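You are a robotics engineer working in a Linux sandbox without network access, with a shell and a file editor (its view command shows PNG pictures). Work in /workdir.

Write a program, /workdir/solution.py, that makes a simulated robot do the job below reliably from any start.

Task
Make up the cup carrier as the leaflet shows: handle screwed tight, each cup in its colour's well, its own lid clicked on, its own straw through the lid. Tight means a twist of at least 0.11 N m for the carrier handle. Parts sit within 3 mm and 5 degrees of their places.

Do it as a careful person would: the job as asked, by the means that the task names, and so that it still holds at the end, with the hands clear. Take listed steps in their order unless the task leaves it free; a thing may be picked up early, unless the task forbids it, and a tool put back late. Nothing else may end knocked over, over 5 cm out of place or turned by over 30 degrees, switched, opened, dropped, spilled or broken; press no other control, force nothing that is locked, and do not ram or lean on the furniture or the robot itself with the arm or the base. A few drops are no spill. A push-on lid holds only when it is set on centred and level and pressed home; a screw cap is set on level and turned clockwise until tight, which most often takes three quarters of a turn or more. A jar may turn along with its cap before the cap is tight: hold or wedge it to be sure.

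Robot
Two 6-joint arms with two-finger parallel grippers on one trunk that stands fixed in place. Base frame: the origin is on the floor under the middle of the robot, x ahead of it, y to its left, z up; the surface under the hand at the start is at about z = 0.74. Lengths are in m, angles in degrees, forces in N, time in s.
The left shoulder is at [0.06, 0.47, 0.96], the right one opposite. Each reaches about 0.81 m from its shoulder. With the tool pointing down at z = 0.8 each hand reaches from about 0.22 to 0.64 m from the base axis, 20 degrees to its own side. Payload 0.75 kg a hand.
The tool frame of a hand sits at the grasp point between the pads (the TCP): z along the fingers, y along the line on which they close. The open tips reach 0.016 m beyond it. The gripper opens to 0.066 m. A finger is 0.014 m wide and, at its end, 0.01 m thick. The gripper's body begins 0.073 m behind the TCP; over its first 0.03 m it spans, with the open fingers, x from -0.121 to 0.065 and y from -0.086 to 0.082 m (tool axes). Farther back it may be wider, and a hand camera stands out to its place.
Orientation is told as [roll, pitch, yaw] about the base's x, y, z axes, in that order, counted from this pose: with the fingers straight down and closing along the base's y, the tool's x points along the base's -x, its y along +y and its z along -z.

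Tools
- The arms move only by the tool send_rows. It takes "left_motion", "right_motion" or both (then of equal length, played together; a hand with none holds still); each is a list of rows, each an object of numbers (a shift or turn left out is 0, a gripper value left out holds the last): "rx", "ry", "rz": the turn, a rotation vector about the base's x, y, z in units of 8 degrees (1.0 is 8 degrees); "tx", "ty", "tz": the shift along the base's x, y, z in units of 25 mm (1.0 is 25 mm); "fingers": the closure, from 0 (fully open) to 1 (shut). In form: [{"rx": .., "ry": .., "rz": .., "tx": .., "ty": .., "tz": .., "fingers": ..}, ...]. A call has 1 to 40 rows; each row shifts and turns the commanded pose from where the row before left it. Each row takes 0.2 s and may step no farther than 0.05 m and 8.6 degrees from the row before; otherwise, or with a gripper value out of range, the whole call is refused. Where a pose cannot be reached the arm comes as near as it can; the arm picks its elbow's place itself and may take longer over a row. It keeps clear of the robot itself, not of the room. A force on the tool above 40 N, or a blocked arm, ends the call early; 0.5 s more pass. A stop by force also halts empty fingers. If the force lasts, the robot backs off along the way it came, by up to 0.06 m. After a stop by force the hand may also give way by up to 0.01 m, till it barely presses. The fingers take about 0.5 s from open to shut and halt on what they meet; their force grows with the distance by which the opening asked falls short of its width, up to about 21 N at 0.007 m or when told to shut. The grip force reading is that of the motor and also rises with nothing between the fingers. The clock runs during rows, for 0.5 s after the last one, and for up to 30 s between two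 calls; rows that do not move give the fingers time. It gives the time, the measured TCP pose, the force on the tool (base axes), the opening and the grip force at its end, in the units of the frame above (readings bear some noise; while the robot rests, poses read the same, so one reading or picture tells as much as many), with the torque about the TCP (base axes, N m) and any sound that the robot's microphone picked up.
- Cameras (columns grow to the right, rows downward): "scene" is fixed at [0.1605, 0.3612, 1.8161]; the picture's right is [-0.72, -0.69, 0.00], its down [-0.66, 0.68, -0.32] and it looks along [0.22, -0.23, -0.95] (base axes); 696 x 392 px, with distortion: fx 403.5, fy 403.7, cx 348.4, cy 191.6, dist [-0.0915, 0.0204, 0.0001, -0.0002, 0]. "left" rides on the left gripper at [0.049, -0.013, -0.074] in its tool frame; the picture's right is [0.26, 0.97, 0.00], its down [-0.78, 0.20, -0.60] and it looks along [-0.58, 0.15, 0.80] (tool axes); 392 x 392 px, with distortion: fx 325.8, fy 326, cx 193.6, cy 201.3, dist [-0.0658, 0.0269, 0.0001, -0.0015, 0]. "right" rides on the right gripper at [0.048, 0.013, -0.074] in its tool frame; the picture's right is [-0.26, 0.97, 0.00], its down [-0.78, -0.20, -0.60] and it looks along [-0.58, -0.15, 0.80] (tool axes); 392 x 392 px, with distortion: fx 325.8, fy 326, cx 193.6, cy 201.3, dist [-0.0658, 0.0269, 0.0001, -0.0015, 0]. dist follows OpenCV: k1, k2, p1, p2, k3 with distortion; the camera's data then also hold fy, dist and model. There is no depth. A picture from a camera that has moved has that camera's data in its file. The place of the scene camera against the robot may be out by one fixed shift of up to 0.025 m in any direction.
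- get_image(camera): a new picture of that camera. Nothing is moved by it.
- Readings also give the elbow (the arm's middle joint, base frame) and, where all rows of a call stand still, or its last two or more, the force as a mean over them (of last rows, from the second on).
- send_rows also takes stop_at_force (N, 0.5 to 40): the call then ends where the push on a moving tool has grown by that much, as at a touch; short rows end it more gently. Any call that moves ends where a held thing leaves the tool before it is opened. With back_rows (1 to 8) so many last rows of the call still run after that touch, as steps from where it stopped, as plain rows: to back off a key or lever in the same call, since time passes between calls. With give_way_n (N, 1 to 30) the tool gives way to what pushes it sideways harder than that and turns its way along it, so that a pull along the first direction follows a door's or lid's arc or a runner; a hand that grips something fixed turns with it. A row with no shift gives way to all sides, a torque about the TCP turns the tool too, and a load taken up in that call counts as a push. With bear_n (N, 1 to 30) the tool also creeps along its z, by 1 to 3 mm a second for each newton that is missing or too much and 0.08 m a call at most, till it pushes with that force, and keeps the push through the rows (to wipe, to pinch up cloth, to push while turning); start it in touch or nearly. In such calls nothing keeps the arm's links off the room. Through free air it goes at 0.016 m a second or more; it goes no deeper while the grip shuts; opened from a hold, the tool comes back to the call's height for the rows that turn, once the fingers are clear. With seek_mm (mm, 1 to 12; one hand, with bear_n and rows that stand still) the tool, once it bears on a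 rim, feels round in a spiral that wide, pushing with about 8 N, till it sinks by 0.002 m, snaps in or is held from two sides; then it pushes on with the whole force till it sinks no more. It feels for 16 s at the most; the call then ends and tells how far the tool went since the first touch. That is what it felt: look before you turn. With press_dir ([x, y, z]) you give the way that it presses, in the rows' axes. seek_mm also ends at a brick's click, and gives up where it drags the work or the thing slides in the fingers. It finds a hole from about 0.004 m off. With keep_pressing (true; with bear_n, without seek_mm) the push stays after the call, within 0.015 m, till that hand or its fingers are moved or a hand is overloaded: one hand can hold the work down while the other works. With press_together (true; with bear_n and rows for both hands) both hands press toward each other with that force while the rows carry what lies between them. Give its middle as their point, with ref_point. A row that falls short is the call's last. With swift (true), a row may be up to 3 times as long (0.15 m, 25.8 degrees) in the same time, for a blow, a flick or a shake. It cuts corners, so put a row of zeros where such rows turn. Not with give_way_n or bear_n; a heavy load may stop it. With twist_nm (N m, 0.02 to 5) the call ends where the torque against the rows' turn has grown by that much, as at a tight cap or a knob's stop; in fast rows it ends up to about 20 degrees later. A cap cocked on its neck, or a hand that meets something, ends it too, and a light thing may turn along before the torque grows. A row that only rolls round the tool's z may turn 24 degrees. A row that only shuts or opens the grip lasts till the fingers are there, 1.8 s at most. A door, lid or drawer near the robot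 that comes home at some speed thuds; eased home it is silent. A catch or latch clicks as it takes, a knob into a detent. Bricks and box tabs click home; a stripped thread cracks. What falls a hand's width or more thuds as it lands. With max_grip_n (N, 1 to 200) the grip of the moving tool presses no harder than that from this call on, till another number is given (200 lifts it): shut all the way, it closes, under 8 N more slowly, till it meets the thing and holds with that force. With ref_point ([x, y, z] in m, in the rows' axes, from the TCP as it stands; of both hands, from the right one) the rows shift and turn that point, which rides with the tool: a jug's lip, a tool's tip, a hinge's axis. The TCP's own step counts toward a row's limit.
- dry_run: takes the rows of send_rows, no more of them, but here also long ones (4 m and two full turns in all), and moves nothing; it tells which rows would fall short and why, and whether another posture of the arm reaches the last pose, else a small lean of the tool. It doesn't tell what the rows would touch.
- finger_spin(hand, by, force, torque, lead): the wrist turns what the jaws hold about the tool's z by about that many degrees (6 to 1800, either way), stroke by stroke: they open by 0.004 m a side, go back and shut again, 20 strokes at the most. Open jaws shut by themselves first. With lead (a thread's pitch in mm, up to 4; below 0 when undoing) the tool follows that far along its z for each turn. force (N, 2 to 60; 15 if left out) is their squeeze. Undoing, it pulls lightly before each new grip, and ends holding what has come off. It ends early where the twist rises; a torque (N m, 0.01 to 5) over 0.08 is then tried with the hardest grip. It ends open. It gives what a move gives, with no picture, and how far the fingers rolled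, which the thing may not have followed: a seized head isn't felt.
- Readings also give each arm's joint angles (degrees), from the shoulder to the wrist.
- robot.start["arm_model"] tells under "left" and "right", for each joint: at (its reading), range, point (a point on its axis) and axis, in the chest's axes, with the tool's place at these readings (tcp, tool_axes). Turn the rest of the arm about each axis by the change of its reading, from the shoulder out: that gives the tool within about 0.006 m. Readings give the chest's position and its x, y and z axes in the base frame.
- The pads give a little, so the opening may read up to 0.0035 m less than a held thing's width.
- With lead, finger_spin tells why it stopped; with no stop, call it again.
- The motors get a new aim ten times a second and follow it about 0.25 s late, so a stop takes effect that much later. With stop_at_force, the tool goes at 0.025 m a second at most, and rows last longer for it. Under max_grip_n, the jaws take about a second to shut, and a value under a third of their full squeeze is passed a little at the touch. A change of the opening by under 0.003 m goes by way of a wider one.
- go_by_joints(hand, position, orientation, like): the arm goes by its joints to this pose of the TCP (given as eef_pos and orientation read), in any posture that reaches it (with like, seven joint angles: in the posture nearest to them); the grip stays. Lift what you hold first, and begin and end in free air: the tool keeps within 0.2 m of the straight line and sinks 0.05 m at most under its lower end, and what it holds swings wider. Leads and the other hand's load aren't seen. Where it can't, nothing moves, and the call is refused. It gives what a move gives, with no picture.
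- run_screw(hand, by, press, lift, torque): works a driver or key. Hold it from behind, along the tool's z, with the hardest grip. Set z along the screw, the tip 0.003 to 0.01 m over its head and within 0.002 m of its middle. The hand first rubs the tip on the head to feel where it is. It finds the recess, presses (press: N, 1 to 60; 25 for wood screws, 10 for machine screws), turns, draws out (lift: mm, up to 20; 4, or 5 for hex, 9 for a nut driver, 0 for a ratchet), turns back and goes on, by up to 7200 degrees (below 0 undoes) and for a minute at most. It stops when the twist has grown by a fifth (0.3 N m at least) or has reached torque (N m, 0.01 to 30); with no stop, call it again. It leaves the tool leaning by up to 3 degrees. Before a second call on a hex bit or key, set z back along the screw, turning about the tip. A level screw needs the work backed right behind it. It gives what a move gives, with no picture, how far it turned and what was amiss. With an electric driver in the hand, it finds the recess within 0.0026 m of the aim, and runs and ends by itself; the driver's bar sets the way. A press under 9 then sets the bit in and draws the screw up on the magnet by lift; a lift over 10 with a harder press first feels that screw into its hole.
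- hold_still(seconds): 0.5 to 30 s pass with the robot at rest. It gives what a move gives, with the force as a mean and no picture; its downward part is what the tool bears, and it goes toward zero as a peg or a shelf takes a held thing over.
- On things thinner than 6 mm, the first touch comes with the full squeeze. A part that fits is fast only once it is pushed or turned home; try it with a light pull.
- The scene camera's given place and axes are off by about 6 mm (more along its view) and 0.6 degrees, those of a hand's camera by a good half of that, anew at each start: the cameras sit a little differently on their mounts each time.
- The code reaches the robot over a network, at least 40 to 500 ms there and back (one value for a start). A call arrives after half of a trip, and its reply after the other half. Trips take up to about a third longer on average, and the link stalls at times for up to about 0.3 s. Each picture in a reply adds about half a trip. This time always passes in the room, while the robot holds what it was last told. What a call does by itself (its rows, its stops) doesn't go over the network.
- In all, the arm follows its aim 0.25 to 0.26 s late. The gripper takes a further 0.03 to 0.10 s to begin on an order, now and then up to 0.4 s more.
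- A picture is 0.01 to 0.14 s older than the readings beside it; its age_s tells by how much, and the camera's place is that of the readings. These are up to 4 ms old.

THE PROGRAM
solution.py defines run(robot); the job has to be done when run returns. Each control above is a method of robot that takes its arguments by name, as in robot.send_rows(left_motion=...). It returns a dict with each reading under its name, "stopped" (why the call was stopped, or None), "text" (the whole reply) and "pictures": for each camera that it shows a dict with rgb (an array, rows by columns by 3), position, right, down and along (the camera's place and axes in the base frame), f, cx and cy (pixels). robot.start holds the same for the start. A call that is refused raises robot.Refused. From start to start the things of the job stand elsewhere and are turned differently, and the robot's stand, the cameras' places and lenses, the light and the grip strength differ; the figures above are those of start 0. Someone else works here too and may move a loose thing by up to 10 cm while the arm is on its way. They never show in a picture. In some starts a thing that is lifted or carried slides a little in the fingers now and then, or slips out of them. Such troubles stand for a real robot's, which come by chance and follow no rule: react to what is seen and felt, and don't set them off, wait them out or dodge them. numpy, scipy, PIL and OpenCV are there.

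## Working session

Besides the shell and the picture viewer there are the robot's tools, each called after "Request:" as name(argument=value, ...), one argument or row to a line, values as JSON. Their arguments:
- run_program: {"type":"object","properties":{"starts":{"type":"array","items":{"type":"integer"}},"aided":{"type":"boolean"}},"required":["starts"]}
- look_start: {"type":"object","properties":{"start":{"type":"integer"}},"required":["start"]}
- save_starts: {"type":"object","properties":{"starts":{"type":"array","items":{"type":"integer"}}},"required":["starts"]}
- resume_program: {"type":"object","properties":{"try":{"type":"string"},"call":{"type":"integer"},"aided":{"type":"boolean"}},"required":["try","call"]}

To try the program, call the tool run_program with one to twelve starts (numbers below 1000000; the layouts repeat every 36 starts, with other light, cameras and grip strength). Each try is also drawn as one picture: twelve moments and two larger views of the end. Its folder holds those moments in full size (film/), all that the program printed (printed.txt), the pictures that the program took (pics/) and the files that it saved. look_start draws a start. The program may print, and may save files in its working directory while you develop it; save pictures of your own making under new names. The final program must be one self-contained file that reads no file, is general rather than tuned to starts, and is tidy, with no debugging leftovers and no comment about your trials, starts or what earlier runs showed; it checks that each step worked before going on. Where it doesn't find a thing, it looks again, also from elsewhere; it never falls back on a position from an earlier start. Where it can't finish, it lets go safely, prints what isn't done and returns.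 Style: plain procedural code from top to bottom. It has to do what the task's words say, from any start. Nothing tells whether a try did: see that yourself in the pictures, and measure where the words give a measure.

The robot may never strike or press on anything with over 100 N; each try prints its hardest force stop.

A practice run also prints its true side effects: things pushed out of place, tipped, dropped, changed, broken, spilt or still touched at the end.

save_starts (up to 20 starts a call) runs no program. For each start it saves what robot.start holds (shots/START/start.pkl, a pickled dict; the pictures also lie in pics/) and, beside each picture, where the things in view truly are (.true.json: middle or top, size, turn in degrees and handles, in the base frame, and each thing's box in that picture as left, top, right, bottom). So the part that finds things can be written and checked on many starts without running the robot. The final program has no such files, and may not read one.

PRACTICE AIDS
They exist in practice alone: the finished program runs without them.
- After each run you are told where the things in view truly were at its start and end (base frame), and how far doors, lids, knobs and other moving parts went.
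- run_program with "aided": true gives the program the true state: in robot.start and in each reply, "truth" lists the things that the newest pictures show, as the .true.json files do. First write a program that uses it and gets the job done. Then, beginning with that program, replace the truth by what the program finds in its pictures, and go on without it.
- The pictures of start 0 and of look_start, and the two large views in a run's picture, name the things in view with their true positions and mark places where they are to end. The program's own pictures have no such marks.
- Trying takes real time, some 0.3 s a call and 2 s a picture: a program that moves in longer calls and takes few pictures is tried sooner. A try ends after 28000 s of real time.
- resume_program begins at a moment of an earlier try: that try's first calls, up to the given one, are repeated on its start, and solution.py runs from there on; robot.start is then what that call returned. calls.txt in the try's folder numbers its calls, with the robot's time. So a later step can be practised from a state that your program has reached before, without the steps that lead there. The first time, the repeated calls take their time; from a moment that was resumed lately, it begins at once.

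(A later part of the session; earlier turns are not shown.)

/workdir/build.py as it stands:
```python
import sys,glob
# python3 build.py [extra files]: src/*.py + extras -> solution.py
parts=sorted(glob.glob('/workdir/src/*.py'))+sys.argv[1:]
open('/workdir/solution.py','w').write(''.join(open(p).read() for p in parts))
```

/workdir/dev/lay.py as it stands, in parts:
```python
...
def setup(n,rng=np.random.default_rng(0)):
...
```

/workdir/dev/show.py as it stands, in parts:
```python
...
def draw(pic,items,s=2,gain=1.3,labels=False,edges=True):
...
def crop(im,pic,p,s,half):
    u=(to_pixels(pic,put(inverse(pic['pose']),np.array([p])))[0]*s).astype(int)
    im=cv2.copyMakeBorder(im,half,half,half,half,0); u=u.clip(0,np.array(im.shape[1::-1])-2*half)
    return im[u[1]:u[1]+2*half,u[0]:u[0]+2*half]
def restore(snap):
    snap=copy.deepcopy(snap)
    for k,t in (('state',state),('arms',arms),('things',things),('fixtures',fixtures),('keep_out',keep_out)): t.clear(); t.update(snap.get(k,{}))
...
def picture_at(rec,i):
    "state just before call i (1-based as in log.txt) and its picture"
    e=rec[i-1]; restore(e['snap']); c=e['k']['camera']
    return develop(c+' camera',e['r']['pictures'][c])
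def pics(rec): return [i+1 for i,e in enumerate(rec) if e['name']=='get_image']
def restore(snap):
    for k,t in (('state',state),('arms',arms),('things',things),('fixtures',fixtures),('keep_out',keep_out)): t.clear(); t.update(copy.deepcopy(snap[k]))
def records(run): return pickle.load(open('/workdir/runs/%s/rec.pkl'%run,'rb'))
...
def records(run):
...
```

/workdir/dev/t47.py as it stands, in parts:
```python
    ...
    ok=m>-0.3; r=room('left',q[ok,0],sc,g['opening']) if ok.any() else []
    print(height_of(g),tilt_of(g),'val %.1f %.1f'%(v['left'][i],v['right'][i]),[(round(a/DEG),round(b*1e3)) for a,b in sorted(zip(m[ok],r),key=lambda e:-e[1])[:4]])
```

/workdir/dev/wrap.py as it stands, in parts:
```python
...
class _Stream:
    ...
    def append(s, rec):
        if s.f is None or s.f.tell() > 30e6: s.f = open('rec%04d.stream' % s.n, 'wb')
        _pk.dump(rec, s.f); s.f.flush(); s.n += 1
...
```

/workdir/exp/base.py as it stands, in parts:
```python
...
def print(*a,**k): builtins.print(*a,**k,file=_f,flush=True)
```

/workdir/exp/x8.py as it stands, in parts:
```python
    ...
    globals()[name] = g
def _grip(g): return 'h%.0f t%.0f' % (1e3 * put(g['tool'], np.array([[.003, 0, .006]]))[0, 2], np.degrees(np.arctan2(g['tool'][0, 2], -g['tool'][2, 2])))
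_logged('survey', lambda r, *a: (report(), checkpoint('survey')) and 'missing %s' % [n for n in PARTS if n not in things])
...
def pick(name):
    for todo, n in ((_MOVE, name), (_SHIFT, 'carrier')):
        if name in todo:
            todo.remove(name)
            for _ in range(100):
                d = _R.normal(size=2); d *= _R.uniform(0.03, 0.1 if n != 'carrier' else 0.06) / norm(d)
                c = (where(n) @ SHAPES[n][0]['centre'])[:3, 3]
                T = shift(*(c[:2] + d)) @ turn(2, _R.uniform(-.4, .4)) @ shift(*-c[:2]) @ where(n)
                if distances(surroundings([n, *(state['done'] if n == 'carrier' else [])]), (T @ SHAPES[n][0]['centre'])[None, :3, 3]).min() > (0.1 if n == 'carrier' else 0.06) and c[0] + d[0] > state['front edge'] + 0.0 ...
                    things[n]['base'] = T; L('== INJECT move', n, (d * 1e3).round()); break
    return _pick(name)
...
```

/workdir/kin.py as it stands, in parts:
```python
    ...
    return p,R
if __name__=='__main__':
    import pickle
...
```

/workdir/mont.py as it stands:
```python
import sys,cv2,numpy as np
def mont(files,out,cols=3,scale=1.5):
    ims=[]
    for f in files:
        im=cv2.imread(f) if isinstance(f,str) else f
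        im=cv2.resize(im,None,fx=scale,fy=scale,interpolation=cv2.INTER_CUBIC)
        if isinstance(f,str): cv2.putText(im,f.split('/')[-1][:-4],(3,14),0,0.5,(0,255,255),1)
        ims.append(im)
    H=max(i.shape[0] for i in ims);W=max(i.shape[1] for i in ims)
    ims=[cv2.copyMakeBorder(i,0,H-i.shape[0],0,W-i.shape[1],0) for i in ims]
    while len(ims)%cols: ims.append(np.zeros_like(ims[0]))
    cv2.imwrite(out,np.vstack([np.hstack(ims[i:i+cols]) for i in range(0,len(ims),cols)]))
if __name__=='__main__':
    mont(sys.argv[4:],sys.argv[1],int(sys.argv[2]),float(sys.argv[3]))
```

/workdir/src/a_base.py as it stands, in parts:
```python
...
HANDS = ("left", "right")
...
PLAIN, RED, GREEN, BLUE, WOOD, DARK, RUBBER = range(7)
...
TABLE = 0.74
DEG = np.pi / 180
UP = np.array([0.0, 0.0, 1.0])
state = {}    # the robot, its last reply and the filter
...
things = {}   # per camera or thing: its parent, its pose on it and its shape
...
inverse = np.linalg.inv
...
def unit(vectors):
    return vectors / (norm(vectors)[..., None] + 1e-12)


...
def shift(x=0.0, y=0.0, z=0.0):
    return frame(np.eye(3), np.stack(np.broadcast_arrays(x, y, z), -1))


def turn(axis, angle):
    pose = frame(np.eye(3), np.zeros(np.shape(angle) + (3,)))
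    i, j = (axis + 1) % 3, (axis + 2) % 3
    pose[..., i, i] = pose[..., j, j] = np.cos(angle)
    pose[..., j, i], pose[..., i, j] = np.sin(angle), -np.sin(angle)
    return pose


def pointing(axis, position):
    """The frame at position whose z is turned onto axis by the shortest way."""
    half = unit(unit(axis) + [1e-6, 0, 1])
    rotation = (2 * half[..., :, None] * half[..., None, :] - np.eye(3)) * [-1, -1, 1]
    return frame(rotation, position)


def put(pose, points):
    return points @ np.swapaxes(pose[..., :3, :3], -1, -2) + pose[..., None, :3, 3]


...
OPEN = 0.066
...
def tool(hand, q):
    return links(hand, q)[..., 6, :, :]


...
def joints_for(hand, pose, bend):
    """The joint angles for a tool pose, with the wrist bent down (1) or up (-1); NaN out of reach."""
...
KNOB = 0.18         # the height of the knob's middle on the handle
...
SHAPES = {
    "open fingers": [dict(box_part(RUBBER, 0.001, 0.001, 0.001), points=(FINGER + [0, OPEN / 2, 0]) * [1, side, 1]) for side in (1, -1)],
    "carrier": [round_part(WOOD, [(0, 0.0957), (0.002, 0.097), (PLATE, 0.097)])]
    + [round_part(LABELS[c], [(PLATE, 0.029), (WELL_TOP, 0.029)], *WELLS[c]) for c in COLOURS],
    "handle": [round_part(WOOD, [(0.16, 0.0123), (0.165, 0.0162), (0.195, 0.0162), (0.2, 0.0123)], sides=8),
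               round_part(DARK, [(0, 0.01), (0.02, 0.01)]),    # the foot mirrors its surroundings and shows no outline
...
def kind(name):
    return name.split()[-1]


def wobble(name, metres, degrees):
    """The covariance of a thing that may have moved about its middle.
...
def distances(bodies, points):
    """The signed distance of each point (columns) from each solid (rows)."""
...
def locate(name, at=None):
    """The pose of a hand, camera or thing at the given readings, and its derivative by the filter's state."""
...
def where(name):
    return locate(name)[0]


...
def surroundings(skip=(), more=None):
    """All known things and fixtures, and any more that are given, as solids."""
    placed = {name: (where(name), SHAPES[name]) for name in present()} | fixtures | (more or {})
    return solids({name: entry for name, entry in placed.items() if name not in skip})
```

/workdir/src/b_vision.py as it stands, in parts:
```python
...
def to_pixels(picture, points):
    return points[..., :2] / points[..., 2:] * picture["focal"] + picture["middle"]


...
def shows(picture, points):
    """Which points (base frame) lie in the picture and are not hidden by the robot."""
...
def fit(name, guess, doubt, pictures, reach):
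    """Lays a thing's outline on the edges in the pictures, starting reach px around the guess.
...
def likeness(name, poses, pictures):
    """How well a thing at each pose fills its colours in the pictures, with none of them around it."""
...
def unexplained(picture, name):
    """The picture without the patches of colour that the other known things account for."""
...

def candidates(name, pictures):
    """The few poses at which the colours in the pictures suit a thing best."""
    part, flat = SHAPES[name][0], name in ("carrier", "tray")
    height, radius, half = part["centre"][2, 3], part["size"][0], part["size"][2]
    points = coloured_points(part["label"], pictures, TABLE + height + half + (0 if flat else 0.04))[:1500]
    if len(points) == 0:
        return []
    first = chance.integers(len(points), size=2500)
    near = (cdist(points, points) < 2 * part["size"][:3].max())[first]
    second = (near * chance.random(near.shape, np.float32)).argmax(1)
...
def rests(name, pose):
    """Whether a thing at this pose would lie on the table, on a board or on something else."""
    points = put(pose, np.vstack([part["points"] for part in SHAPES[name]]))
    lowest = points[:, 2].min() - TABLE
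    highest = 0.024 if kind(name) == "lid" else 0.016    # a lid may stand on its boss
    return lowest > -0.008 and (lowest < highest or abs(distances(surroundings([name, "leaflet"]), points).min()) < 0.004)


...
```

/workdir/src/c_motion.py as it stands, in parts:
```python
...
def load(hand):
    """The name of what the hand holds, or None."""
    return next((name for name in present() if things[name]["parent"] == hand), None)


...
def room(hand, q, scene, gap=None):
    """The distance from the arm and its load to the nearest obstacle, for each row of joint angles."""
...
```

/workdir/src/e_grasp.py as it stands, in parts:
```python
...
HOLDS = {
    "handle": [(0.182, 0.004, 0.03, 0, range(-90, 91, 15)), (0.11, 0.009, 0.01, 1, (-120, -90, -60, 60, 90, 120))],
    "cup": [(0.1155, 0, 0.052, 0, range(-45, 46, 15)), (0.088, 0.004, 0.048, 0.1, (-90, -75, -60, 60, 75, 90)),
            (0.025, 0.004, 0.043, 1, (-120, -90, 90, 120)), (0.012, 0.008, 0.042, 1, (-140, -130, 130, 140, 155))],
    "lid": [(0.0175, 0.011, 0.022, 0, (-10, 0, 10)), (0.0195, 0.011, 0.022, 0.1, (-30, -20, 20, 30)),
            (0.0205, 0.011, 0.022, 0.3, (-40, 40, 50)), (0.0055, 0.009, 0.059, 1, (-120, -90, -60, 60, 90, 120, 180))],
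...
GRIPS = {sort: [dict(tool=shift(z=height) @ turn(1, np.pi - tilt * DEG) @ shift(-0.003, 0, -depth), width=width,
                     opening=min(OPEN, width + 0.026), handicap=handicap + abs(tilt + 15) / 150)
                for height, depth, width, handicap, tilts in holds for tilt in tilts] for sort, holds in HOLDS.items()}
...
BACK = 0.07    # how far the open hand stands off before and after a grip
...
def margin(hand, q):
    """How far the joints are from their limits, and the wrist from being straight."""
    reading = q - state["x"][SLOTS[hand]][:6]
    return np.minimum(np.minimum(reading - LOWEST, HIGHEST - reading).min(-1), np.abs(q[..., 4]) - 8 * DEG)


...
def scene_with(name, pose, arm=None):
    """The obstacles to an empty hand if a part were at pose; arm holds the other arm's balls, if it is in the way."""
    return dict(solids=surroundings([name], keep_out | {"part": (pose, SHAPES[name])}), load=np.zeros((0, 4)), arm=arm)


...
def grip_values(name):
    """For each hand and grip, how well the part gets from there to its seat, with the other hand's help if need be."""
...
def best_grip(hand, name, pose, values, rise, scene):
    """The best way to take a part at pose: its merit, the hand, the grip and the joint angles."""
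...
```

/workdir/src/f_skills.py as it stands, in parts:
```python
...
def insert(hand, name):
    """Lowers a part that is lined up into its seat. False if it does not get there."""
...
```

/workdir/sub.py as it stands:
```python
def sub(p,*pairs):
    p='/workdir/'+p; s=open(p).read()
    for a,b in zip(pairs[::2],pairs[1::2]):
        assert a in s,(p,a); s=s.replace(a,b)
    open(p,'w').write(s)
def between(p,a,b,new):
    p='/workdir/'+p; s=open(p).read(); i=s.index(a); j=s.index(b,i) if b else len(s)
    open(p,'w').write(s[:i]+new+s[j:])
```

```bash
cd /workdir; for f in $(grep -l "STOP.*held thing left" runs/0[23]*/log.txt); do grep -n "STOP.*held thing left" $f | while read l; do n=${l%%:*}; echo "$f $(echo $l | cut -c1-60) || $(head -$n $f | grep '== close_on\|== stroke\|== hover\|plan_stroke' | tail -1 | cut -c1-70) || $(sed -n "$((n+1))p" $f | cut -c1-45)"; done; done; ls runs | grep -c "^02[5-9]\|^03[0-4]"; grep -h "INJECT drop" runs/035*/log.txt
```

```text
runs/023_start0/log.txt 351:[168 502s] STOP stopped in row 25 (left hand): the held  || [156 481s] == plan_stroke left h180 t0 q [ -46.   22.   83.   -0.   75 || [168 502s] == SETBACK in stroke the left arm 
runs/023_start0/log.txt 418:[192 570s] STOP stopped in row 39 (left hand): the held  || [183 544s] == plan_stroke left h180 t0 q [ -47.   20.   85.   -0.   75 || [192 570s] == SETBACK in stroke the left arm 
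runs/023_start0/log.txt 494:[216 625s] STOP stopped in row 26 (left hand): the held  || [207 606s] == plan_stroke left h180 t0 q [ -46.   24.   79.    0.   77 || [216 625s] == SETBACK in stroke the left arm 
runs/023_start0/log.txt 577:[244 697s] STOP stopped in row 11 (left hand): the held  || [233 672s] == plan_stroke left h180 t0 q [ -47.   23.   80.   -0.   76 || [244 697s] == SETBACK in stroke the left arm 
runs/023_start0/log.txt 711:[284 798s] STOP stopped in row 29 (left hand): the held  || [276 781s] == plan_stroke left h180 t0 q [ -46.   23.   81.   -1.   75 || [284 798s] == SETBACK in stroke the left arm 
runs/023_start0/log.txt 843:[328 913s] STOP stopped in row 27 (left hand): the held  || [316 890s] == plan_stroke left h180 t0 q [-47.  23.  81.   0.  76. -69 || [328 913s] == SETBACK in stroke the left arm 
runs/025_start62/log.txt 490:[222 550s] STOP stopped in row 14 (left hand): the held  || [213 533s] == plan_stroke left h180 t0 q [-49.  24.  79.  -0.  77.  36 || [222 550s]   move left 14 err [-15.77 -13.26 
runs/027_start54/log.txt 188:[65 269s] STOP stopped in row 7 (left hand): the held th || [64 266s] == close_on left handle h181 t-60 gap 29.0 q [-65.  49.  56. || [65 269s] == SETBACK in pick the left arm was
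runs/029_start74/log.txt 674:[364 1189s] STOP stopped in row 7 (left hand): the held  || [363 1188s] == close_on left red lid h24 t-30 gap 20.3 q [-34.  39.  9 || [364 1189s] == SETBACK in pick the left arm w
runs/030_start80/log.txt 638:[235 1261s] STOP stopped in row 4 (right hand): the held || [234 1260s] == close_on right handle h182 t-90 gap 28.7 q [  23.   46. || [235 1261s] == SETBACK in pick the right arm 
runs/032_start108/log.txt 397:[183 848s] STOP stopped in row 25 (left hand): the held  || [170 812s] == plan_stroke left h180 t0 q [ -46.   22.   83.    0.   75 || [183 848s]   move left 29 err [ 3.69 -2.59  4
runs/032_start110/log.txt 228:[69 363s] STOP stopped in row 7 (right hand): the held t || [68 359s] == close_on right handle h181 t-60 gap 29.1 q [ 28.  33.  89 || [69 363s] == SETBACK in pick the right arm wa
runs/032_start110/log.txt 291:[99 502s] STOP stopped in row 9 (right hand): the held t || [96 493s] == close_on right handle h181 t-45 gap 30.8 q [ 46.  39. 102 || [99 502s] == SETBACK in install the right arm
runs/033_start130/log.txt 828:[474 1837s] STOP stopped in row 16 (left hand): the held || [472 1824s] == close_on left red lid h24 t-20 gap 19.3 q [-36.  22. 12 || [474 1837s] HEARD thud
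runs/034_start133/log.txt 434:[198 897s] STOP stopped in row 18 (left hand): the held  || [188 870s] == plan_stroke left h180 t0 q [ -35.   27.   75.   -0.   78 || [198 897s]   move left 29 err [8.79 6.04 3.86
runs/034_start134/log.txt 353:[160 824s] STOP stopped in row 25 (left hand): the held  || [151 794s] == plan_stroke left h180 t0 q [-49.  24.  80.   0.  76. -94 || [160 824s]   move left 29 err [-0.67 -6.21  2
runs/034_start135/log.txt 667:[329 1445s] STOP stopped in row 7 (right hand): the held || [328 1442s] == close_on right blue lid h24 t30 gap 19.6 q [  34.   39. || [329 1445s] == SETBACK in pick the right arm 
78
[83 531s] == INJECT drop handle [ 785. -242.  931.]
[67 501s] == INJECT drop handle [527. -25. 791.]
[285 1615s] == INJECT drop blue cup [540. 170. 945.]
[296 1512s] == INJECT drop blue cup [600. 217. 875.]
[482 2491s] == INJECT drop red lid [341. 188. 790.]
[65 501s] == INJECT drop handle [562. -38. 866.]
[656 3544s] == INJECT drop blue straw [539. -23. 908.]
[262 1337s] == INJECT drop red cup [454. 476. 781.]
[318 1567s] == INJECT drop blue cup [587. 385. 791.]
[65 376s] == INJECT drop handle [ 524. -145.  786.]
[454 2275s] == INJECT drop blue lid [357.  -1. 976.]
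[67 461s] == INJECT drop handle [437.  76. 808.]
[246 1353s] == INJECT drop green cup [596. 391. 926.]
[487 2756s] == INJECT drop blue straw [372.  55. 902.]
```

```bash
cd /workdir; ls runs/035_start1004/film | tail -3; python3 - <<'EOF'
import cv2,glob,numpy as np
ims=[]
for s in (1004,1007,1010):
    im=cv2.imread(sorted(glob.glob(f'/workdir/runs/035_start{s}/pics/*scene.png'))[-1])
    ims.append(cv2.resize(cv2.convertScaleAbs(im[20:340,170:560],alpha=1.3),None,fx=1.35,fy=1.35))
cv2.imwrite('/workdir/v/a.png',np.hstack(ims))
EOF
```

```text
09_420s.png
10_512s.png
11_579s.png
```

View /workdir/v/a.png

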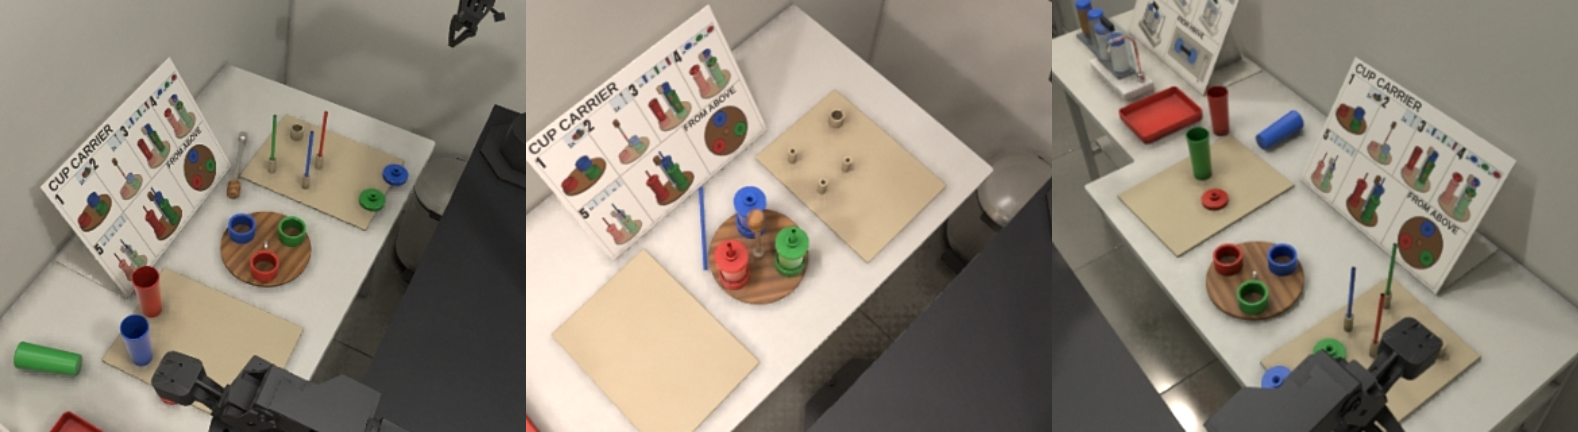

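```bash
cd /workdir; python3 build.py; cat dev/lay.py; cat > dev/t63.py <<'EOF'
from show import *
for run,name in (('035_start1004','handle'),('035_start1007','blue straw')):
    snap=pickle.load(open(f'/workdir/runs/{run}/cp_end.pkl','rb'))[1]; restore(snap)
    T=where(name); print(run,T[:3,3],T[:3,2],(T@shift(z=.2))[:3,3])
    scene=scene_with(name,T); vals=grip_values(name)
    for hand in HANDS:
        for g,v in zip(GRIPS[kind(name)],vals[hand]):
            tools=T@turn(2,np.arange(120)*3*DEG)@g['tool']
            stages=np.stack([tools,shift(z=.03)@tools,tools@shift(z=-BACK)],1)
            q=np.concatenate([joints_for(hand,stages,b) for b in (1,-1)])
            ok=np.nan_to_num(margin(hand,q).min(1),nan=-1)>3*DEG
            if ok.any():
                r=np.min([room(hand,q[ok,k],scene,g['opening']) for k in range(3)],0)
                if r.max()>-0.006:
                    k=r.argmax(); print(' ',hand,'h%.0f t%.0f'%(1e3*put(g['tool'],np.array([[.003,0,.006]]))[0,2],np.degrees(np.arctan2(g['tool'][0,2],-g['tool'][2,2]))),'val %.1f'%v,'room %.1f'%(r.max()*1e3),np.round(q[ok][k,0]/DEG),np.round(tool(hand,q[ok][k,0])[:3,1:3].T[:,2],2))
EOF
cd dev; python3 t63.py
```

```text
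from show import *
import json,glob
from mock import Mock
def truth(n):
    out=[]
    for m in (n,n+36):
      for f in glob.glob(f'/workdir/shots/{m}/pics/*.true.json'):
        for t in json.load(open(f))['things']:
            if not any(u['name']==t['name'] and norm(np.array(u['centre'])-t['centre'])<.01 for u in out): out.append(t)
      if out: break
    return out
def setup(n,rng=np.random.default_rng(0)):
    begin(Mock(n)); T=truth(n); by=lambda s:[t for t in T if t['name']==s]
    c=by('cup carrier')[0]; attach('carrier',None,shift(*c['centre'][:2],TABLE)@turn(2,c['yaw']*DEG),0)
    def place(name,t,half):
        a=rng.uniform(0,2*np.pi); tl=t['tilt']*DEG
        if t['tilt']>50 and t['tilt']<80 and by('scrap tray'):
            d=np.array(by('scrap tray')[0]['centre'])-t['centre']; a=np.arctan2(d[1],d[0])
        attach(name,None,pointing(np.array([np.sin(tl)*np.cos(a),np.sin(tl)*np.sin(a),np.cos(tl)]),np.array(t['centre']))@shift(z=-half),0)
    for t in by('carrier handle'): place('handle',t,.1)
    for k,s,h in (('cup','juice cup',.059),('lid','cup lid',.011)):
        for col,t in zip(COLOURS,by(s)): place(col+' '+k,t,h)
    st=sorted(by('cup straw'),key=lambda t:t['centre'][0])
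    if len(st)==3:
        for col,t in zip(('red','blue','green'),sorted(st[:2],key=lambda t:t['centre'][1])+st[2:]): place(col+' straw',t,.0875)
    for t in by('scrap tray'): attach('tray',None,shift(*t['centre'][:2],TABLE)@turn(2,t['yaw']*DEG),0)
    lf=by('carrier leaflet'); 
    x,y=(lf[0]['centre'][0]-.083,lf[0]['centre'][1]) if lf else (c['centre'][0]+.15,c['centre'][1])
    foot=shift(x,y,TABLE); lean=32*DEG
    fixtures["leaflet"] = (foot @ turn(1, lean), [box_part(PLAIN, 0.012, 0.43, 0.315)])
    fixtures["leaflet's stand"] = (foot @ shift(x=0.145), [box_part(PLAIN, 0.1, 0.43, 0.15)])
    keep_out.update({"back wall": block((x + 0.2, 2), (-2, 2), 2), "next leaflet": block((x - 0.03, 2), (y + 0.55, 2), TABLE + 0.29),
                     "next workplace": block((0.2, 2), (y + 0.7, 2), TABLE + 0.29)})
    note_rack()
    state['places']=np.array([where(m)[:2,3] for m in present() if m!='tray'])
    return T
def tilt_of(grip): return round(np.degrees(np.arctan2(grip['tool'][0,2],-grip['tool'][2,2])))
def height_of(grip): return round(1e3*put(grip['tool'],np.array([[.003,0,.006]]))[0,2])
035_start1004 [0.558 0.046 0.752] [ 0.325 -0.945  0.015] [ 0.623 -0.144  0.755]
  right h182 t-90 val 0.8 room -4.0 [ 34.  61.  52. -11.  43. -68.] [-0.44 -0.9 ]
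  right h110 t90 val -0.8 room -0.7 [ 41.  62.  51. -20.  39. 125.] [ 0.53 -0.84]
035_start1007 [0.666 0.008 0.744] [-0.78   0.626 -0.   ] [0.51  0.133 0.744]
```

```bash
cd /workdir; grep -n "handle\|==" runs/035_start1004/log.txt | sed -n '/INJECT/,$p' | cut -c1-170 | head -40; cat > dev/t64.py <<'EOF'
from show import *
rec=records('035_start1004')
idx=[i for i in pics(rec) if i>85][:5]; print(idx)
ps=[picture_at(rec,i) for i in idx]
for p in ps: p['pose']=locate(p['camera'],p['at'])[0]
name='handle'; print(name in things)
things.pop(name,None)
pictures=[unexplained(p,name) for p in ps]; centre=SHAPES[name][0]['centre']; out=[]
for guess in candidates(name,pictures):
    middle=(guess@centre)[None,:3,3]
    showing=[p for p in pictures if shows(p,middle)[0]]
    pose=fit(name,guess,wobble(name,.005,6),showing,7)['pose']
    results=[fit(name,pose,wobble(name,.003,1),[p],5) for p in showing]
    score=sum(r['share']*r['seen'] for r in results)/(sum(r['seen'] for r in results)+15)
    out.append((score,pose,[(round(r['share'],2),round(r['seen'])) for r in results]))
out.sort(key=lambda o:-o[0])
for s,p,r in out[:8]: print('%.2f'%s,(p@shift(z=.1))[:3,3],p[:3,2],r,rests(name,p))
ims=[crop(draw(p,[(name,out[0][1])]),p,(out[0][1]@centre)[:3,3],2,190) for p in ps]
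cv2.imwrite('/workdir/v/a.png',np.hstack(ims[:4]))
EOF
cd dev; python3 t64.py
```

```text
198:[58 355s] == INJECT move handle [-58.  29.]
202:[61 410s]     obs right handle False 0.16/100 [ 692.5 -226.9  842.4] err [-62.5  18.1   2.4] tilt 0.4/0 yaw -21.0 age 0
203:[61 410s] == SETBACK in close_on the handle is not where it was
213:[73 486s]     obs left  handle False 0.19/51 [ 692.5 -227.   842.4] err [-62.5  18.    2.4] tilt 0.4/0 yaw -21.0 age 0
214:[73 486s]     obs left  handle False 0.15/39 [ 692.5 -227.   842.4] err [-62.5  18.    2.4] tilt 0.4/0 yaw -21.0 age 0
215:[73 486s]     obs right handle False 0.13/61 [ 692.5 -227.   842.4] err [-62.5  18.    2.4] tilt 0.4/0 yaw -21.0 age 0
216:[73 486s]     obs right handle False 0.12/59 [ 692.5 -227.   842.4] err [-62.5  18.    2.4] tilt 0.4/0 yaw -21.0 age 0
217:[73 486s]     obs scene handle False 0.16/21 [ 692.5 -227.   842.4] err [-62.5  18.    2.4] tilt 0.4/0 yaw -21.0 age 0
238:[73 490s]    handle None [ 750.5 -255.   841.7] err [ -4.5 -10.    1.7] tilt 0.3/0 yaw -21.0 age 0
249:[73 490s] == look_again missing [] done 0
250:[73 491s] == plan_step 0 handle
253:[76 510s]     obs right handle True 0.97/111 [ 751.8 -252.5  840.8] err [-3.2 -7.5  0.8] tilt 0.6/0 yaw -21.0 age 0
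256:[79 517s]     obs right handle True 0.99/136 [ 750.8 -253.3  842.3] err [-4.2 -8.3  2.3] tilt 1.0/0 yaw -21.0 age 0
259:[81 523s] == close_on right handle h181 t-75 gap 30.1 q [ 11.  50.  67. 114.  26.  57.]
261:[83 531s] == INJECT drop handle [ 785. -242.  931.]
263:[85 537s] == SETBACK in install the right arm was stopped: held thing left the tool (injected)
293:[101 654s]    handle None [590.8 -48.  751.9] err [-61.2 143.   -1.1] tilt 88.5/89 yaw 23.0 age 0
304:[101 654s] == look_again missing [] done 0
305:[101 655s] == SETBACK in plan_step no hand can take the handle to its place
317:[112 752s]     obs left  handle True 0.79/48 [590.7 -50.3 749. ] err [-61.3 140.7  -4. ] tilt 87.5/89 yaw 23.0 age 0
318:[112 752s]     obs right handle True 0.76/37 [590.5 -50.  749.3] err [-61.5 141.   -3.7] tilt 87.1/89 yaw 23.0 age 0
319:[112 752s]     obs right handle True 0.57/40 [590.1 -49.5 751.1] err [-61.9 141.5  -1.9] tilt 87.7/89 yaw 23.0 age 0
320:[112 752s]     obs scene handle True 0.78/18 [590.5 -49.6 750.6] err [-61.5 141.4  -2.4] tilt 87.2/89 yaw 23.0 age 0
349:[112 753s]    handle None [590.5 -49.1 750.6] err [-61.5 141.9  -2.4] tilt 87.0/89 yaw 23.0 age 0
360:[112 753s] == look_again missing [] done 0
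361:[112 754s] == SETBACK in plan_step no hand can take the handle to its place
373:[124 821s]     obs left  handle True 0.82/42 [593.3 -49.3 752.1] err [-58.7 141.7  -0.9] tilt 88.4/89 yaw 23.0 age 0
374:[124 821s]     obs left  handle True 0.77/52 [593.  -48.  751.7] err [-59.  143.   -1.3] tilt 87.0/89 yaw 23.0 age 0
375:[124 821s]     obs right handle True 0.78/43 [593.3 -48.8 751.3] err [-58.7 142.2  -1.7] tilt 87.3/89 yaw 23.0 age 0
376:[124 821s]     obs right handle True 0.74/53 [593.4 -48.6 751.7] err [-58.6 142.4  -1.3] tilt 87.6/89 yaw 23.0 age 0
377:[124 821s]     obs scene handle True 0.87/18 [593.6 -48.4 751.9] err [-58.4 142.6  -1.1] tilt 87.7/89 yaw 23.0 age 0
399:[124 823s]    handle None [593.4 -48.3 751.7] err [-58.6 142.7  -1.3] tilt 87.6/89 yaw 23.0 age 0
410:[124 823s] == look_again missing [] done 0
411:[124 824s] == SETBACK in plan_step no hand can take the handle to its place
423:[135 883s]     obs left  handle True 0.75/45 [593.1 -50.7 752.2] err [-58.9 140.3  -0.8] tilt 87.8/89 yaw 23.0 age 0
424:[135 883s]     obs left  handle True 0.79/39 [591.7 -48.  751.5] err [-60.3 143.   -1.5] tilt 86.2/89 yaw 23.0 age 0
425:[135 883s]     obs right handle True 0.80/26 [592.5 -48.4 750.6] err [-59.5 142.6  -2.4] tilt 86.1/89 yaw 23.0 age 0
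426:[135 883s]     obs scene handle True 0.87/18 [592.8 -48.2 750.2] err [-59.2 142.8  -2.8] tilt 86.0/89 yaw 23.0 age 0
456:[135 884s]    handle None [592.5 -48.2 750.1] err [-59.5 142.8  -2.9] tilt 85.9/89 yaw 23.0 age 0
467:[135 884s] == look_again missing [] done 0
[92, 94, 97, 99, 101]
False
0.75 [ 0.643 -0.199  0.75 ] [-0.327  0.944  0.052] [(np.float64(0.77), 55), (np.float64(0.75), 51), (np.float64(0.83), 39), (np.float64(0.88), 36), (np.float64(0.89), 20)] True
0.75 [ 0.591 -0.047  0.751] [ 0.322 -0.946  0.036] [(np.float64(0.8), 55), (np.float64(0.84), 33), (np.float64(0.81), 31), (np.float64(0.79), 31), (np.float64(0.88), 18)] True
0.74 [ 0.646 -0.197  0.755] [-0.371  0.928 -0.004] [(np.float64(0.89), 55), (np.float64(0.84), 52), (np.float64(0.64), 39), (np.float64(0.65), 37), (np.float64(0.95), 20)] True
0.74 [ 0.646 -0.197  0.755] [-0.371  0.929 -0.004] [(np.float64(0.89), 55), (np.float64(0.84), 52), (np.float64(0.64), 39), (np.float64(0.64), 38), (np.float64(0.94), 20)] True
0.73 [ 0.584 -0.051  0.765] [ 0.411 -0.901 -0.138] [(np.float64(0.73), 51), (np.float64(0.89), 35), (np.float64(0.76), 32), (np.float64(0.8), 29), (np.float64(0.9), 16)] True
0.72 [ 0.588 -0.048  0.759] [ 0.356 -0.933 -0.055] [(np.float64(0.7), 54), (np.float64(0.83), 34), (np.float64(0.78), 32), (np.float64(0.82), 31), (np.float64(0.93), 17)] True
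0.72 [ 0.58  -0.051  0.755] [ 0.454 -0.891 -0.006] [(np.float64(0.69), 51), (np.float64(0.86), 35), (np.float64(0.79), 30), (np.float64(0.81), 30), (np.float64(0.92), 16)] True
0.71 [ 0.635 -0.201  0.755] [-0.229  0.973 -0.003] [(np.float64(0.73), 49), (np.float64(0.8), 51), (np.float64(0.7), 38), (np.float64(0.77), 37), (np.float64(0.84), 20)] True
```

View /workdir/v/a.png

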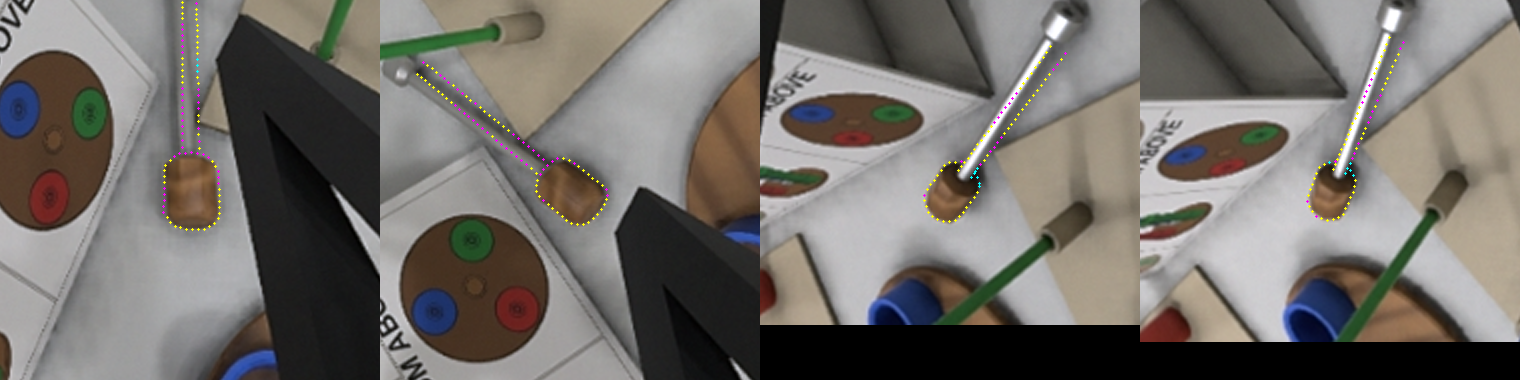

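```bash
cd /workdir; cat > dev/t65.py <<'EOF'
from lay import *
import sys
def build():
    GRIPS.update({sort: [dict(tool=shift(z=height) @ turn(1, np.pi - tilt * DEG) @ shift(-0.003, 0, -depth), width=width,
                     opening=min(OPEN, width + (ex[0] if ex else 0.026)), handicap=handicap + abs(tilt + 15) / 150)
                for height, depth, width, handicap, tilts,*ex in holds for tilt in tilts] for sort, holds in HOLDS.items()})
base=list(HOLDS['handle'])
V={'base':[], 'tilts':[(0.11,0.009,0.01,1.2,(-135,-45,45,135))],
   'low':[(0.11,0.009,0.01,1.2,(-135,-45,45,135)),(0.06,0.009,0.01,1.5,(-135,-120,-90,-60,60,90,120,135))],
   'narrow':[(0.11,0.009,0.01,1.2,(-135,-45,45,135)),(0.06,0.009,0.01,1.5,(-135,-120,-90,-60,60,90,120,135)),(0.11,0.011,0.01,1.5,(-135,-120,-90,-60,-45,45,60,90,120,135),0.014),(0.06,0.011,0.01,1.8,(-135,-120,-90,-60,-45,45,60,90,120,135),0.014)]}
res={k:[] for k in V}; info=[]
for n in range(int(sys.argv[1]),36,2):
    setup(n); state['front edge']=0.2
    if 'handle' not in things: continue
    rng=np.random.default_rng(n); foot=where('handle')[:3,3].copy(); poses=[]
    for k in range(40):
        a=rng.uniform(0,2*np.pi); d=np.array([np.cos(a),np.sin(a),0.03])
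        T=pointing(d,np.r_[foot[:2]+rng.normal(0,.015,2),TABLE+0.011+0.004])
        pts=put(T,np.outer(np.linspace(0,.2,21),UP))
        if distances(surroundings(['handle']),pts).min()>0.012 and pts[:,0].min()>0.24: poses.append(T)
        if len(poses)==5: break
    for k,extra in V.items():
        HOLDS['handle']=base+extra; build(); vals=grip_values('handle')
        for T in poses:
            sc=scene_with('handle',T)
            res[k].append(max(best_grip(h,'handle',T,vals[h],0.03,sc)[0] for h in HANDS))
    info+=[(n,T) for T in poses]
for k in V: r=np.array(res[k]); print(k,len(r),'feasible %.2f'%(r>-np.inf).mean(),'good %.2f'%(r>-3).mean())
pickle.dump((res,info),open('/tmp/mc%s.pkl'%sys.argv[1],'wb'))
EOF
cd dev; (OMP_NUM_THREADS=1 timeout 550 python3 t65.py 0 > /tmp/o0 2>&1 & OMP_NUM_THREADS=1 timeout 550 python3 t65.py 1 > /tmp/o1 2>&1; wait); cat /tmp/o0 /tmp/o1
```

```text
base 89 feasible 0.90 good 0.80
tilts 89 feasible 0.90 good 0.80
low 89 feasible 0.92 good 0.80
narrow 89 feasible 0.93 good 0.82
base 87 feasible 0.79 good 0.70
tilts 87 feasible 0.79 good 0.70
low 87 feasible 0.84 good 0.70
narrow 87 feasible 0.85 good 0.70
```

```bash
cd /workdir; python3 - <<'EOF'
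import sys; sys.path.insert(0,'/workdir')
from sub import *
sub('src/b_vision.py',
'''def candidates(name, pictures):
''',
'''def stripe(knob, axes, pictures):
    """For each of these axes through the handle's knob, how clearly the pictures show its rod there as a stripe."""
    rods, score = knob - axes[:, None] * np.linspace(0.03, 0.15, 11)[:, None], 0
    for picture in pictures:
        across = unit(np.cross(rods - picture["pose"][:3, 3], axes[:, None]))
        points = put(inverse(picture["pose"]), rods[:, :, None] + across[:, :, None] * np.linspace(-0.008, 0.008, 9)[:, None])
        pixels = to_pixels(picture, points).reshape(len(axes), -1, 2).astype(np.float32)
        grey = np.where(picture["robot"] < np.inf, np.nan, np.log(picture["rgb"].mean(2).clip(0) + 10))
        profiles = cv2.remap(grey, pixels, None, cv2.INTER_LINEAR, borderValue=np.nan).reshape(points.shape[:3])
        sides = np.sort(profiles[..., [0, -1]])
        ridges = profiles[..., 2:-2] - profiles[..., 2:-2].clip(sides[..., :1], sides[..., 1:])    # a mere step does not count
        score = score + np.sqrt(np.abs(np.nan_to_num(ridges).clip(-0.2, 0.2).mean(1)).mean(1))
    return score


def rod_axis(knob, pictures):
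    """The axis of a toppled handle whose knob is known; the knob's shape tells little of it."""
    bearing, slope = np.mgrid[0:360:1.5, -15:46:2].reshape(2, -1) * DEG
    axes = np.c_[np.cos(bearing) * np.cos(slope), np.sin(bearing) * np.cos(slope), np.sin(slope)]
    axes = axes[knob[2] - KNOB * axes[:, 2] > TABLE]
    return axes[stripe(knob, axes, pictures).argmax()]


def candidates(name, pictures):
''')
EOF
python3 build.py; grep -n "look_again missing\|handle None\|INJECT drop h" runs/035_start10{07,09,10}/log.txt | head -14 | cut -c1-170
cat > dev/t66.py <<'EOF'
from show import *
ims=[]
for run,lo,hi in (('035_start1004',86,101),('035_start1004',102,112),('035_start1004',113,124),('035_start1007',66,90),('035_start1009',66,90)):
    rec=records(run)[:hi+1]
    idx=[i for i in pics(rec) if lo<=i<=hi][:5]
    ps=[picture_at(rec,i) for i in idx]
    tr=[t for i in idx for t in rec[i-1]['r']['truth'] if t['name']=='carrier handle'][-1]
    things.pop('handle',None); name='handle'
    pictures=[unexplained(p,name) for p in ps]; centre=SHAPES[name][0]['centre']
    g=candidates(name,pictures)[0]; knob=(g@centre)[:3,3]
    bearing, slope = np.mgrid[0:360:1.5, -15:46:2].reshape(2, -1) * DEG
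    axes = np.c_[np.cos(bearing) * np.cos(slope), np.sin(bearing) * np.cos(slope), np.sin(slope)]
    axes = axes[knob[2] - KNOB * axes[:, 2] > TABLE]
    t=time.time(); s=stripe(knob,axes,pictures); a=axes[s.argmax()]
    far=axes@a<np.cos(12*DEG)
    print(run,idx,'knob',knob,'mid',knob-.08*a,'true',tr['centre'],tr['tilt'],'score %.2f second %.2f'%(s.max(),s[far].max()),'%.1fs'%(time.time()-t))
    T=pointing(a,knob)@inverse(centre)
    pose=fit(name,T,wobble(name,.005,6),pictures,7)['pose']; print('   fit',(pose@shift(z=.1))[:3,3],[round(fit(name,pose,wobble(name,.003,1),[p],5)['share'],2) for p in pictures])
    ims.append(np.hstack([crop(draw(p,[(name,pose)],s=1),p,(pose@shift(z=.1))[:3,3],1,110) for p in pictures]))
cv2.imwrite('/workdir/v/a.png',np.vstack([i for i in ims if i.shape==ims[0].shape]))
EOF
cd dev; python3 t66.py
```

```text
runs/035_start1007/log.txt:185:[56 428s]    handle None [ 611.2 -313.2  847.8] err [ 5.2 -6.2 -0.2] tilt 0.1/0 yaw -177.0 age 0
runs/035_start1007/log.txt:215:[65 501s] == INJECT drop handle [562. -38. 866.]
runs/035_start1007/log.txt:265:[83 637s]    handle None [ 494.4 -139.3  757.4] err [ 6.4 -8.3 -0.6] tilt 86.4/86 yaw 140.0 age 0
runs/035_start1007/log.txt:276:[83 637s] == look_again missing [] done 0
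runs/035_start1007/log.txt:434:[179 1165s] == look_again missing [] done 1
runs/035_start1007/log.txt:836:[435 2315s] == look_again missing [] done 4
runs/035_start1007/log.txt:984:[510 2771s] == look_again missing [] done 6
runs/035_start1007/log.txt:1231:[630 3426s] == look_again missing [] done 9
runs/035_start1007/log.txt:1339:[674 3628s] == look_again missing [] done 9
runs/035_start1007/log.txt:1390:[685 3713s] == look_again missing [] done 9
runs/035_start1007/log.txt:1445:[698 3811s] == look_again missing [] done 9
runs/035_start1007/log.txt:1502:[709 3905s] == look_again missing [] done 9
runs/035_start1007/log.txt:1558:[721 4003s] == look_again missing [] done 9
runs/035_start1007/log.txt:1615:[732 4097s] == look_again missing [] done 9
035_start1004 [92, 94, 97, 99, 101] knob [ 0.614 -0.122  0.757] mid [ 0.645 -0.196  0.75 ] true [0.652, -0.191, 0.753] 89 score 1.47 second 1.28 0.2s
   fit [ 0.646 -0.197  0.755] [np.float64(0.89), np.float64(0.82), np.float64(0.64), np.float64(0.61), np.float64(0.95)]
035_start1004 [103, 105, 108, 110, 112] knob [ 0.618 -0.126  0.755] mid [ 0.587 -0.197  0.776] true [0.652, -0.191, 0.753] 89 score 0.89 second 0.89 0.2s
   fit [ 0.586 -0.194  0.78 ] [np.float64(0.37), np.float64(0.35), np.float64(0.45), np.float64(0.35), np.float64(0.48)]
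035_start1004 [114, 117, 120, 122, 124] knob [ 0.618 -0.125  0.753] mid [ 0.647 -0.2    0.749] true [0.652, -0.191, 0.753] 89 score 1.03 second 0.96 0.3s
   fit [ 0.646 -0.199  0.749] [np.float64(0.86), np.float64(0.98), np.float64(1.0), np.float64(0.83), np.float64(0.94)]
035_start1007 [74, 76, 79, 81, 83] knob [ 0.442 -0.202  0.758] mid [ 0.494 -0.141  0.751] true [0.488, -0.131, 0.758] 86 score 1.51 second 1.34 0.3s
   fit [ 0.494 -0.137  0.754] [np.float64(0.66), np.float64(0.94), np.float64(0.8), np.float64(0.87), np.float64(0.86)]
035_start1009 [74, 76, 79, 81, 83] knob [ 0.524 -0.148  0.919] mid [ 0.507 -0.216  0.88 ] true [0.522, -0.143, 0.84] 0 score 1.07 second 1.01 0.8s
   fit [ 0.509 -0.212  0.882] [np.float64(0.28), np.float64(0.26), np.float64(0.81), np.float64(0.47), np.float64(0.51)]
```

```bash
cd /workdir; cat > dev/t67.py <<'EOF'
from show import *
rows=[]
for run,lo,hi,knob,mid in (('035_start1004',86,101,[.614,-.122,.755],[.645,-.197,.752]),('035_start1004',102,112,[.618,-.126,.755],[.647,-.2,.751]),('035_start1004',113,124,[.618,-.125,.753],[.647,-.2,.75]),('035_start1007',66,90,[.442,-.202,.758],[.494,-.139,.754])):
    rec=records(run)[:hi+1]
    idx=[i for i in pics(rec) if lo<=i<=hi][:5]
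    ps=[picture_at(rec,i) for i in idx]
    knob=np.array(knob); a=unit(knob-np.array(mid)); ims=[]
    for p in ps:
        pose=locate(p['camera'],p['at'])[0]
        rods=knob-a*np.linspace(-.03,.2,230)[:,None]
        across=unit(np.cross(rods-pose[:3,3],a))
        pts=rods[:,None]+across[:,None]*np.linspace(-.03,.03,61)[:,None]
        px=to_pixels(p,put(inverse(pose),pts)).astype(np.float32)
        im=cv2.remap(p['rgb'],px,None,cv2.INTER_LINEAR); m=cv2.remap((p['robot']<np.inf).astype(np.uint8),px,None,0)
        im=(im*1.2).clip(0,255).astype(np.uint8)[:,:,::-1].copy(); im[m>0,2]=120
        ims.append(np.pad(im,((2,2),(2,2),(0,0))))
    rows.append(np.hstack(ims))
cv2.imwrite('/workdir/v/a.png',cv2.resize(np.hstack(rows),None,fx=1.3,fy=1.3))
EOF
cd dev; python3 t67.py
```

```text
(no output)
```

View /workdir/v/a.png

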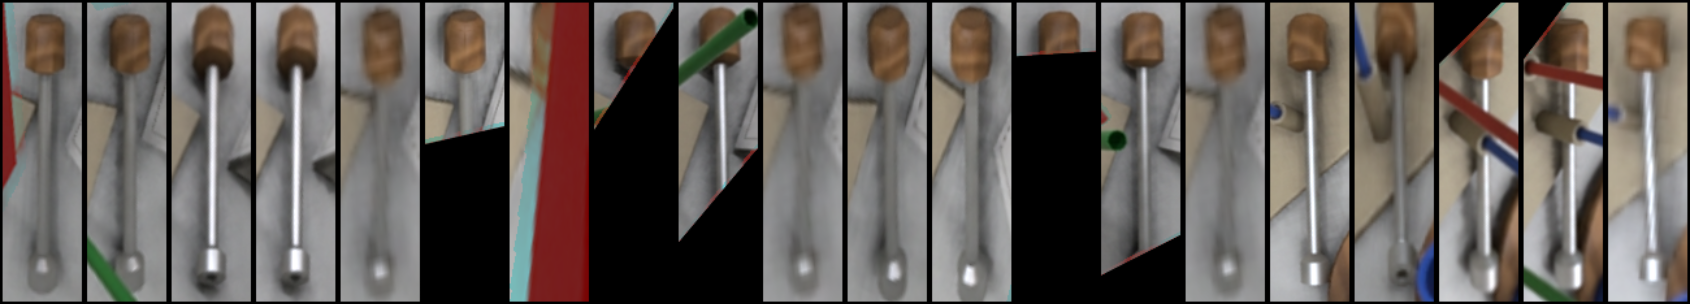

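```bash
cd /workdir; cat > dev/t68.py <<'EOF'
from show import *
import os
def cases():
    if os.path.exists('/tmp/rod.pkl'): return pickle.load(open('/tmp/rod.pkl','rb'))
    out=[]
    for run,lo,hi in (('035_start1004',86,101),('035_start1004',102,112),('035_start1004',113,124),('035_start1004',125,135),('035_start1004',136,147),('035_start1007',66,90)):
        rec=records(run)[:hi+1]
        idx=[i for i in pics(rec) if lo<=i<=hi][:5]
        ps=[picture_at(rec,i) for i in idx]
        tr=[t for i in idx for t in rec[i-1]['r']['truth'] if t['name']=='carrier handle'][-1]
        things.pop('handle',None)
        pictures=[unexplained(p,'handle') for p in ps]
        knob=(candidates('handle',pictures)[0]@SHAPES['handle'][0]['centre'])[:3,3]
        out.append((run,pictures,knob,np.array(tr['centre'])))
    pickle.dump(out,open('/tmp/rod.pkl','wb')); return out
def stripe2(knob,axes,pictures,half=0.01,pct=35,cap=0.1,mask=True):
    rods, score = knob - axes[:, None] * np.linspace(0.03, 0.15, 13)[:, None], []
    for picture in pictures:
        across = unit(np.cross(rods - picture["pose"][:3, 3], axes[:, None]))
        points = put(inverse(picture["pose"]), rods[:, :, None] + across[:, :, None] * np.array([-half,-.002,0,.002,half])[:, None])
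        pixels = to_pixels(picture, points).reshape(len(axes), -1, 2).astype(np.float32)
        grey = np.where(picture["robot"] < np.inf, np.nan, np.log(picture["rgb"].mean(2).clip(0) + 10))
        pr = cv2.remap(grey, pixels, None, cv2.INTER_LINEAR, borderValue=np.nan).reshape(points.shape[:3])
        sides = np.sort(pr[..., [0, -1]]); mid=pr[...,1:-1].mean(-1)
        ridges = np.nan_to_num(mid - mid.clip(sides[..., 0], sides[..., 1]))
        if mask: ridges*=cv2.remap(picture['labels'],pixels,None,cv2.INTER_NEAREST).reshape(points.shape[:3])[...,2]==PLAIN
        lo,hi=np.percentile(ridges,[pct,100-pct],axis=1)
        v=np.maximum(lo,-hi).clip(0); score.append(v/(v+cap))
    return np.array(score)
if __name__=='__main__':
  bearing, slope = np.mgrid[0:360:1.5, -15:46:2].reshape(2, -1) * DEG
  A = np.c_[np.cos(bearing) * np.cos(slope), np.sin(bearing) * np.cos(slope), np.sin(slope)]
  C=cases()
  for kw in (dict(),dict(pct=50),dict(pct=20),dict(half=.013),dict(half=.008),dict(half=.013,pct=25)):
    line=[]
    for run,pictures,knob,mid in C:
        axes=A[knob[2]-KNOB*A[:,2]>TABLE]; true=unit(knob-mid)
        s=stripe2(knob,axes,pictures,**kw).sum(0); near=axes@true>np.cos(10*DEG)
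        line.append('%.2f/%.2f'%(s[near].max(),s[axes@true<np.cos(16*DEG)].max()))
    print(kw,*line)
  for run,pictures,knob,mid in C:
    axes=A[knob[2]-KNOB*A[:,2]>TABLE]; true=unit(knob-mid)
    l=likeness('handle',pointing(axes,knob)@shift(z=-KNOB),pictures); ang=np.degrees(np.arccos(np.abs(axes@true)))
    print([round(float(l[(ang>a)&(ang<a+15)].max()),2) for a in range(0,90,15)])
EOF
cd dev; python3 t68.py
```

```text
Traceback (most recent call last):
  File "/workdir/dev/t68.py", line 39, in <module>
    line.append('%.2f/%.2f'%(s[near].max(),s[axes@true<np.cos(16*DEG)].max()))
                             ~~~~~~~~~~~^^
ValueError: zero-size array to reduction operation maximum which has no identity
```

```bash
cd /workdir/dev; sed -i 's/        axes=A\[knob\[2\]-KNOB\*A\[:,2\]>TABLE\]; true=unit(knob-mid)\n        s=/XX/; s/  C=cases()/  C=cases(); print([np.round(c[2],3) for c in C]); C=[c for c in C if abs(norm(c[2]-c[3])-.08)<.02]/' t68.py; python3 t68.py
```

```text
[array([ 0.614, -0.122,  0.757]), array([ 0.618, -0.126,  0.755]), array([ 0.618, -0.125,  0.753]), array([ 0.617, -0.123,  0.757]), array([ 0.694, -0.137,  0.818]), array([ 0.442, -0.2  ,  0.761])]Traceback (most recent call last):
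  File "/workdir/dev/t68.py", line 39, in <module>
    line.append('%.2f/%.2f'%(s[near].max(),s[axes@true<np.cos(16*DEG)].max()))
                             ~~~~~~~~~~~^^
    return umr_maximum(a, axis, None, out, keepdims, initial, where)
ValueError: zero-size array to reduction operation maximum which has no identity
```

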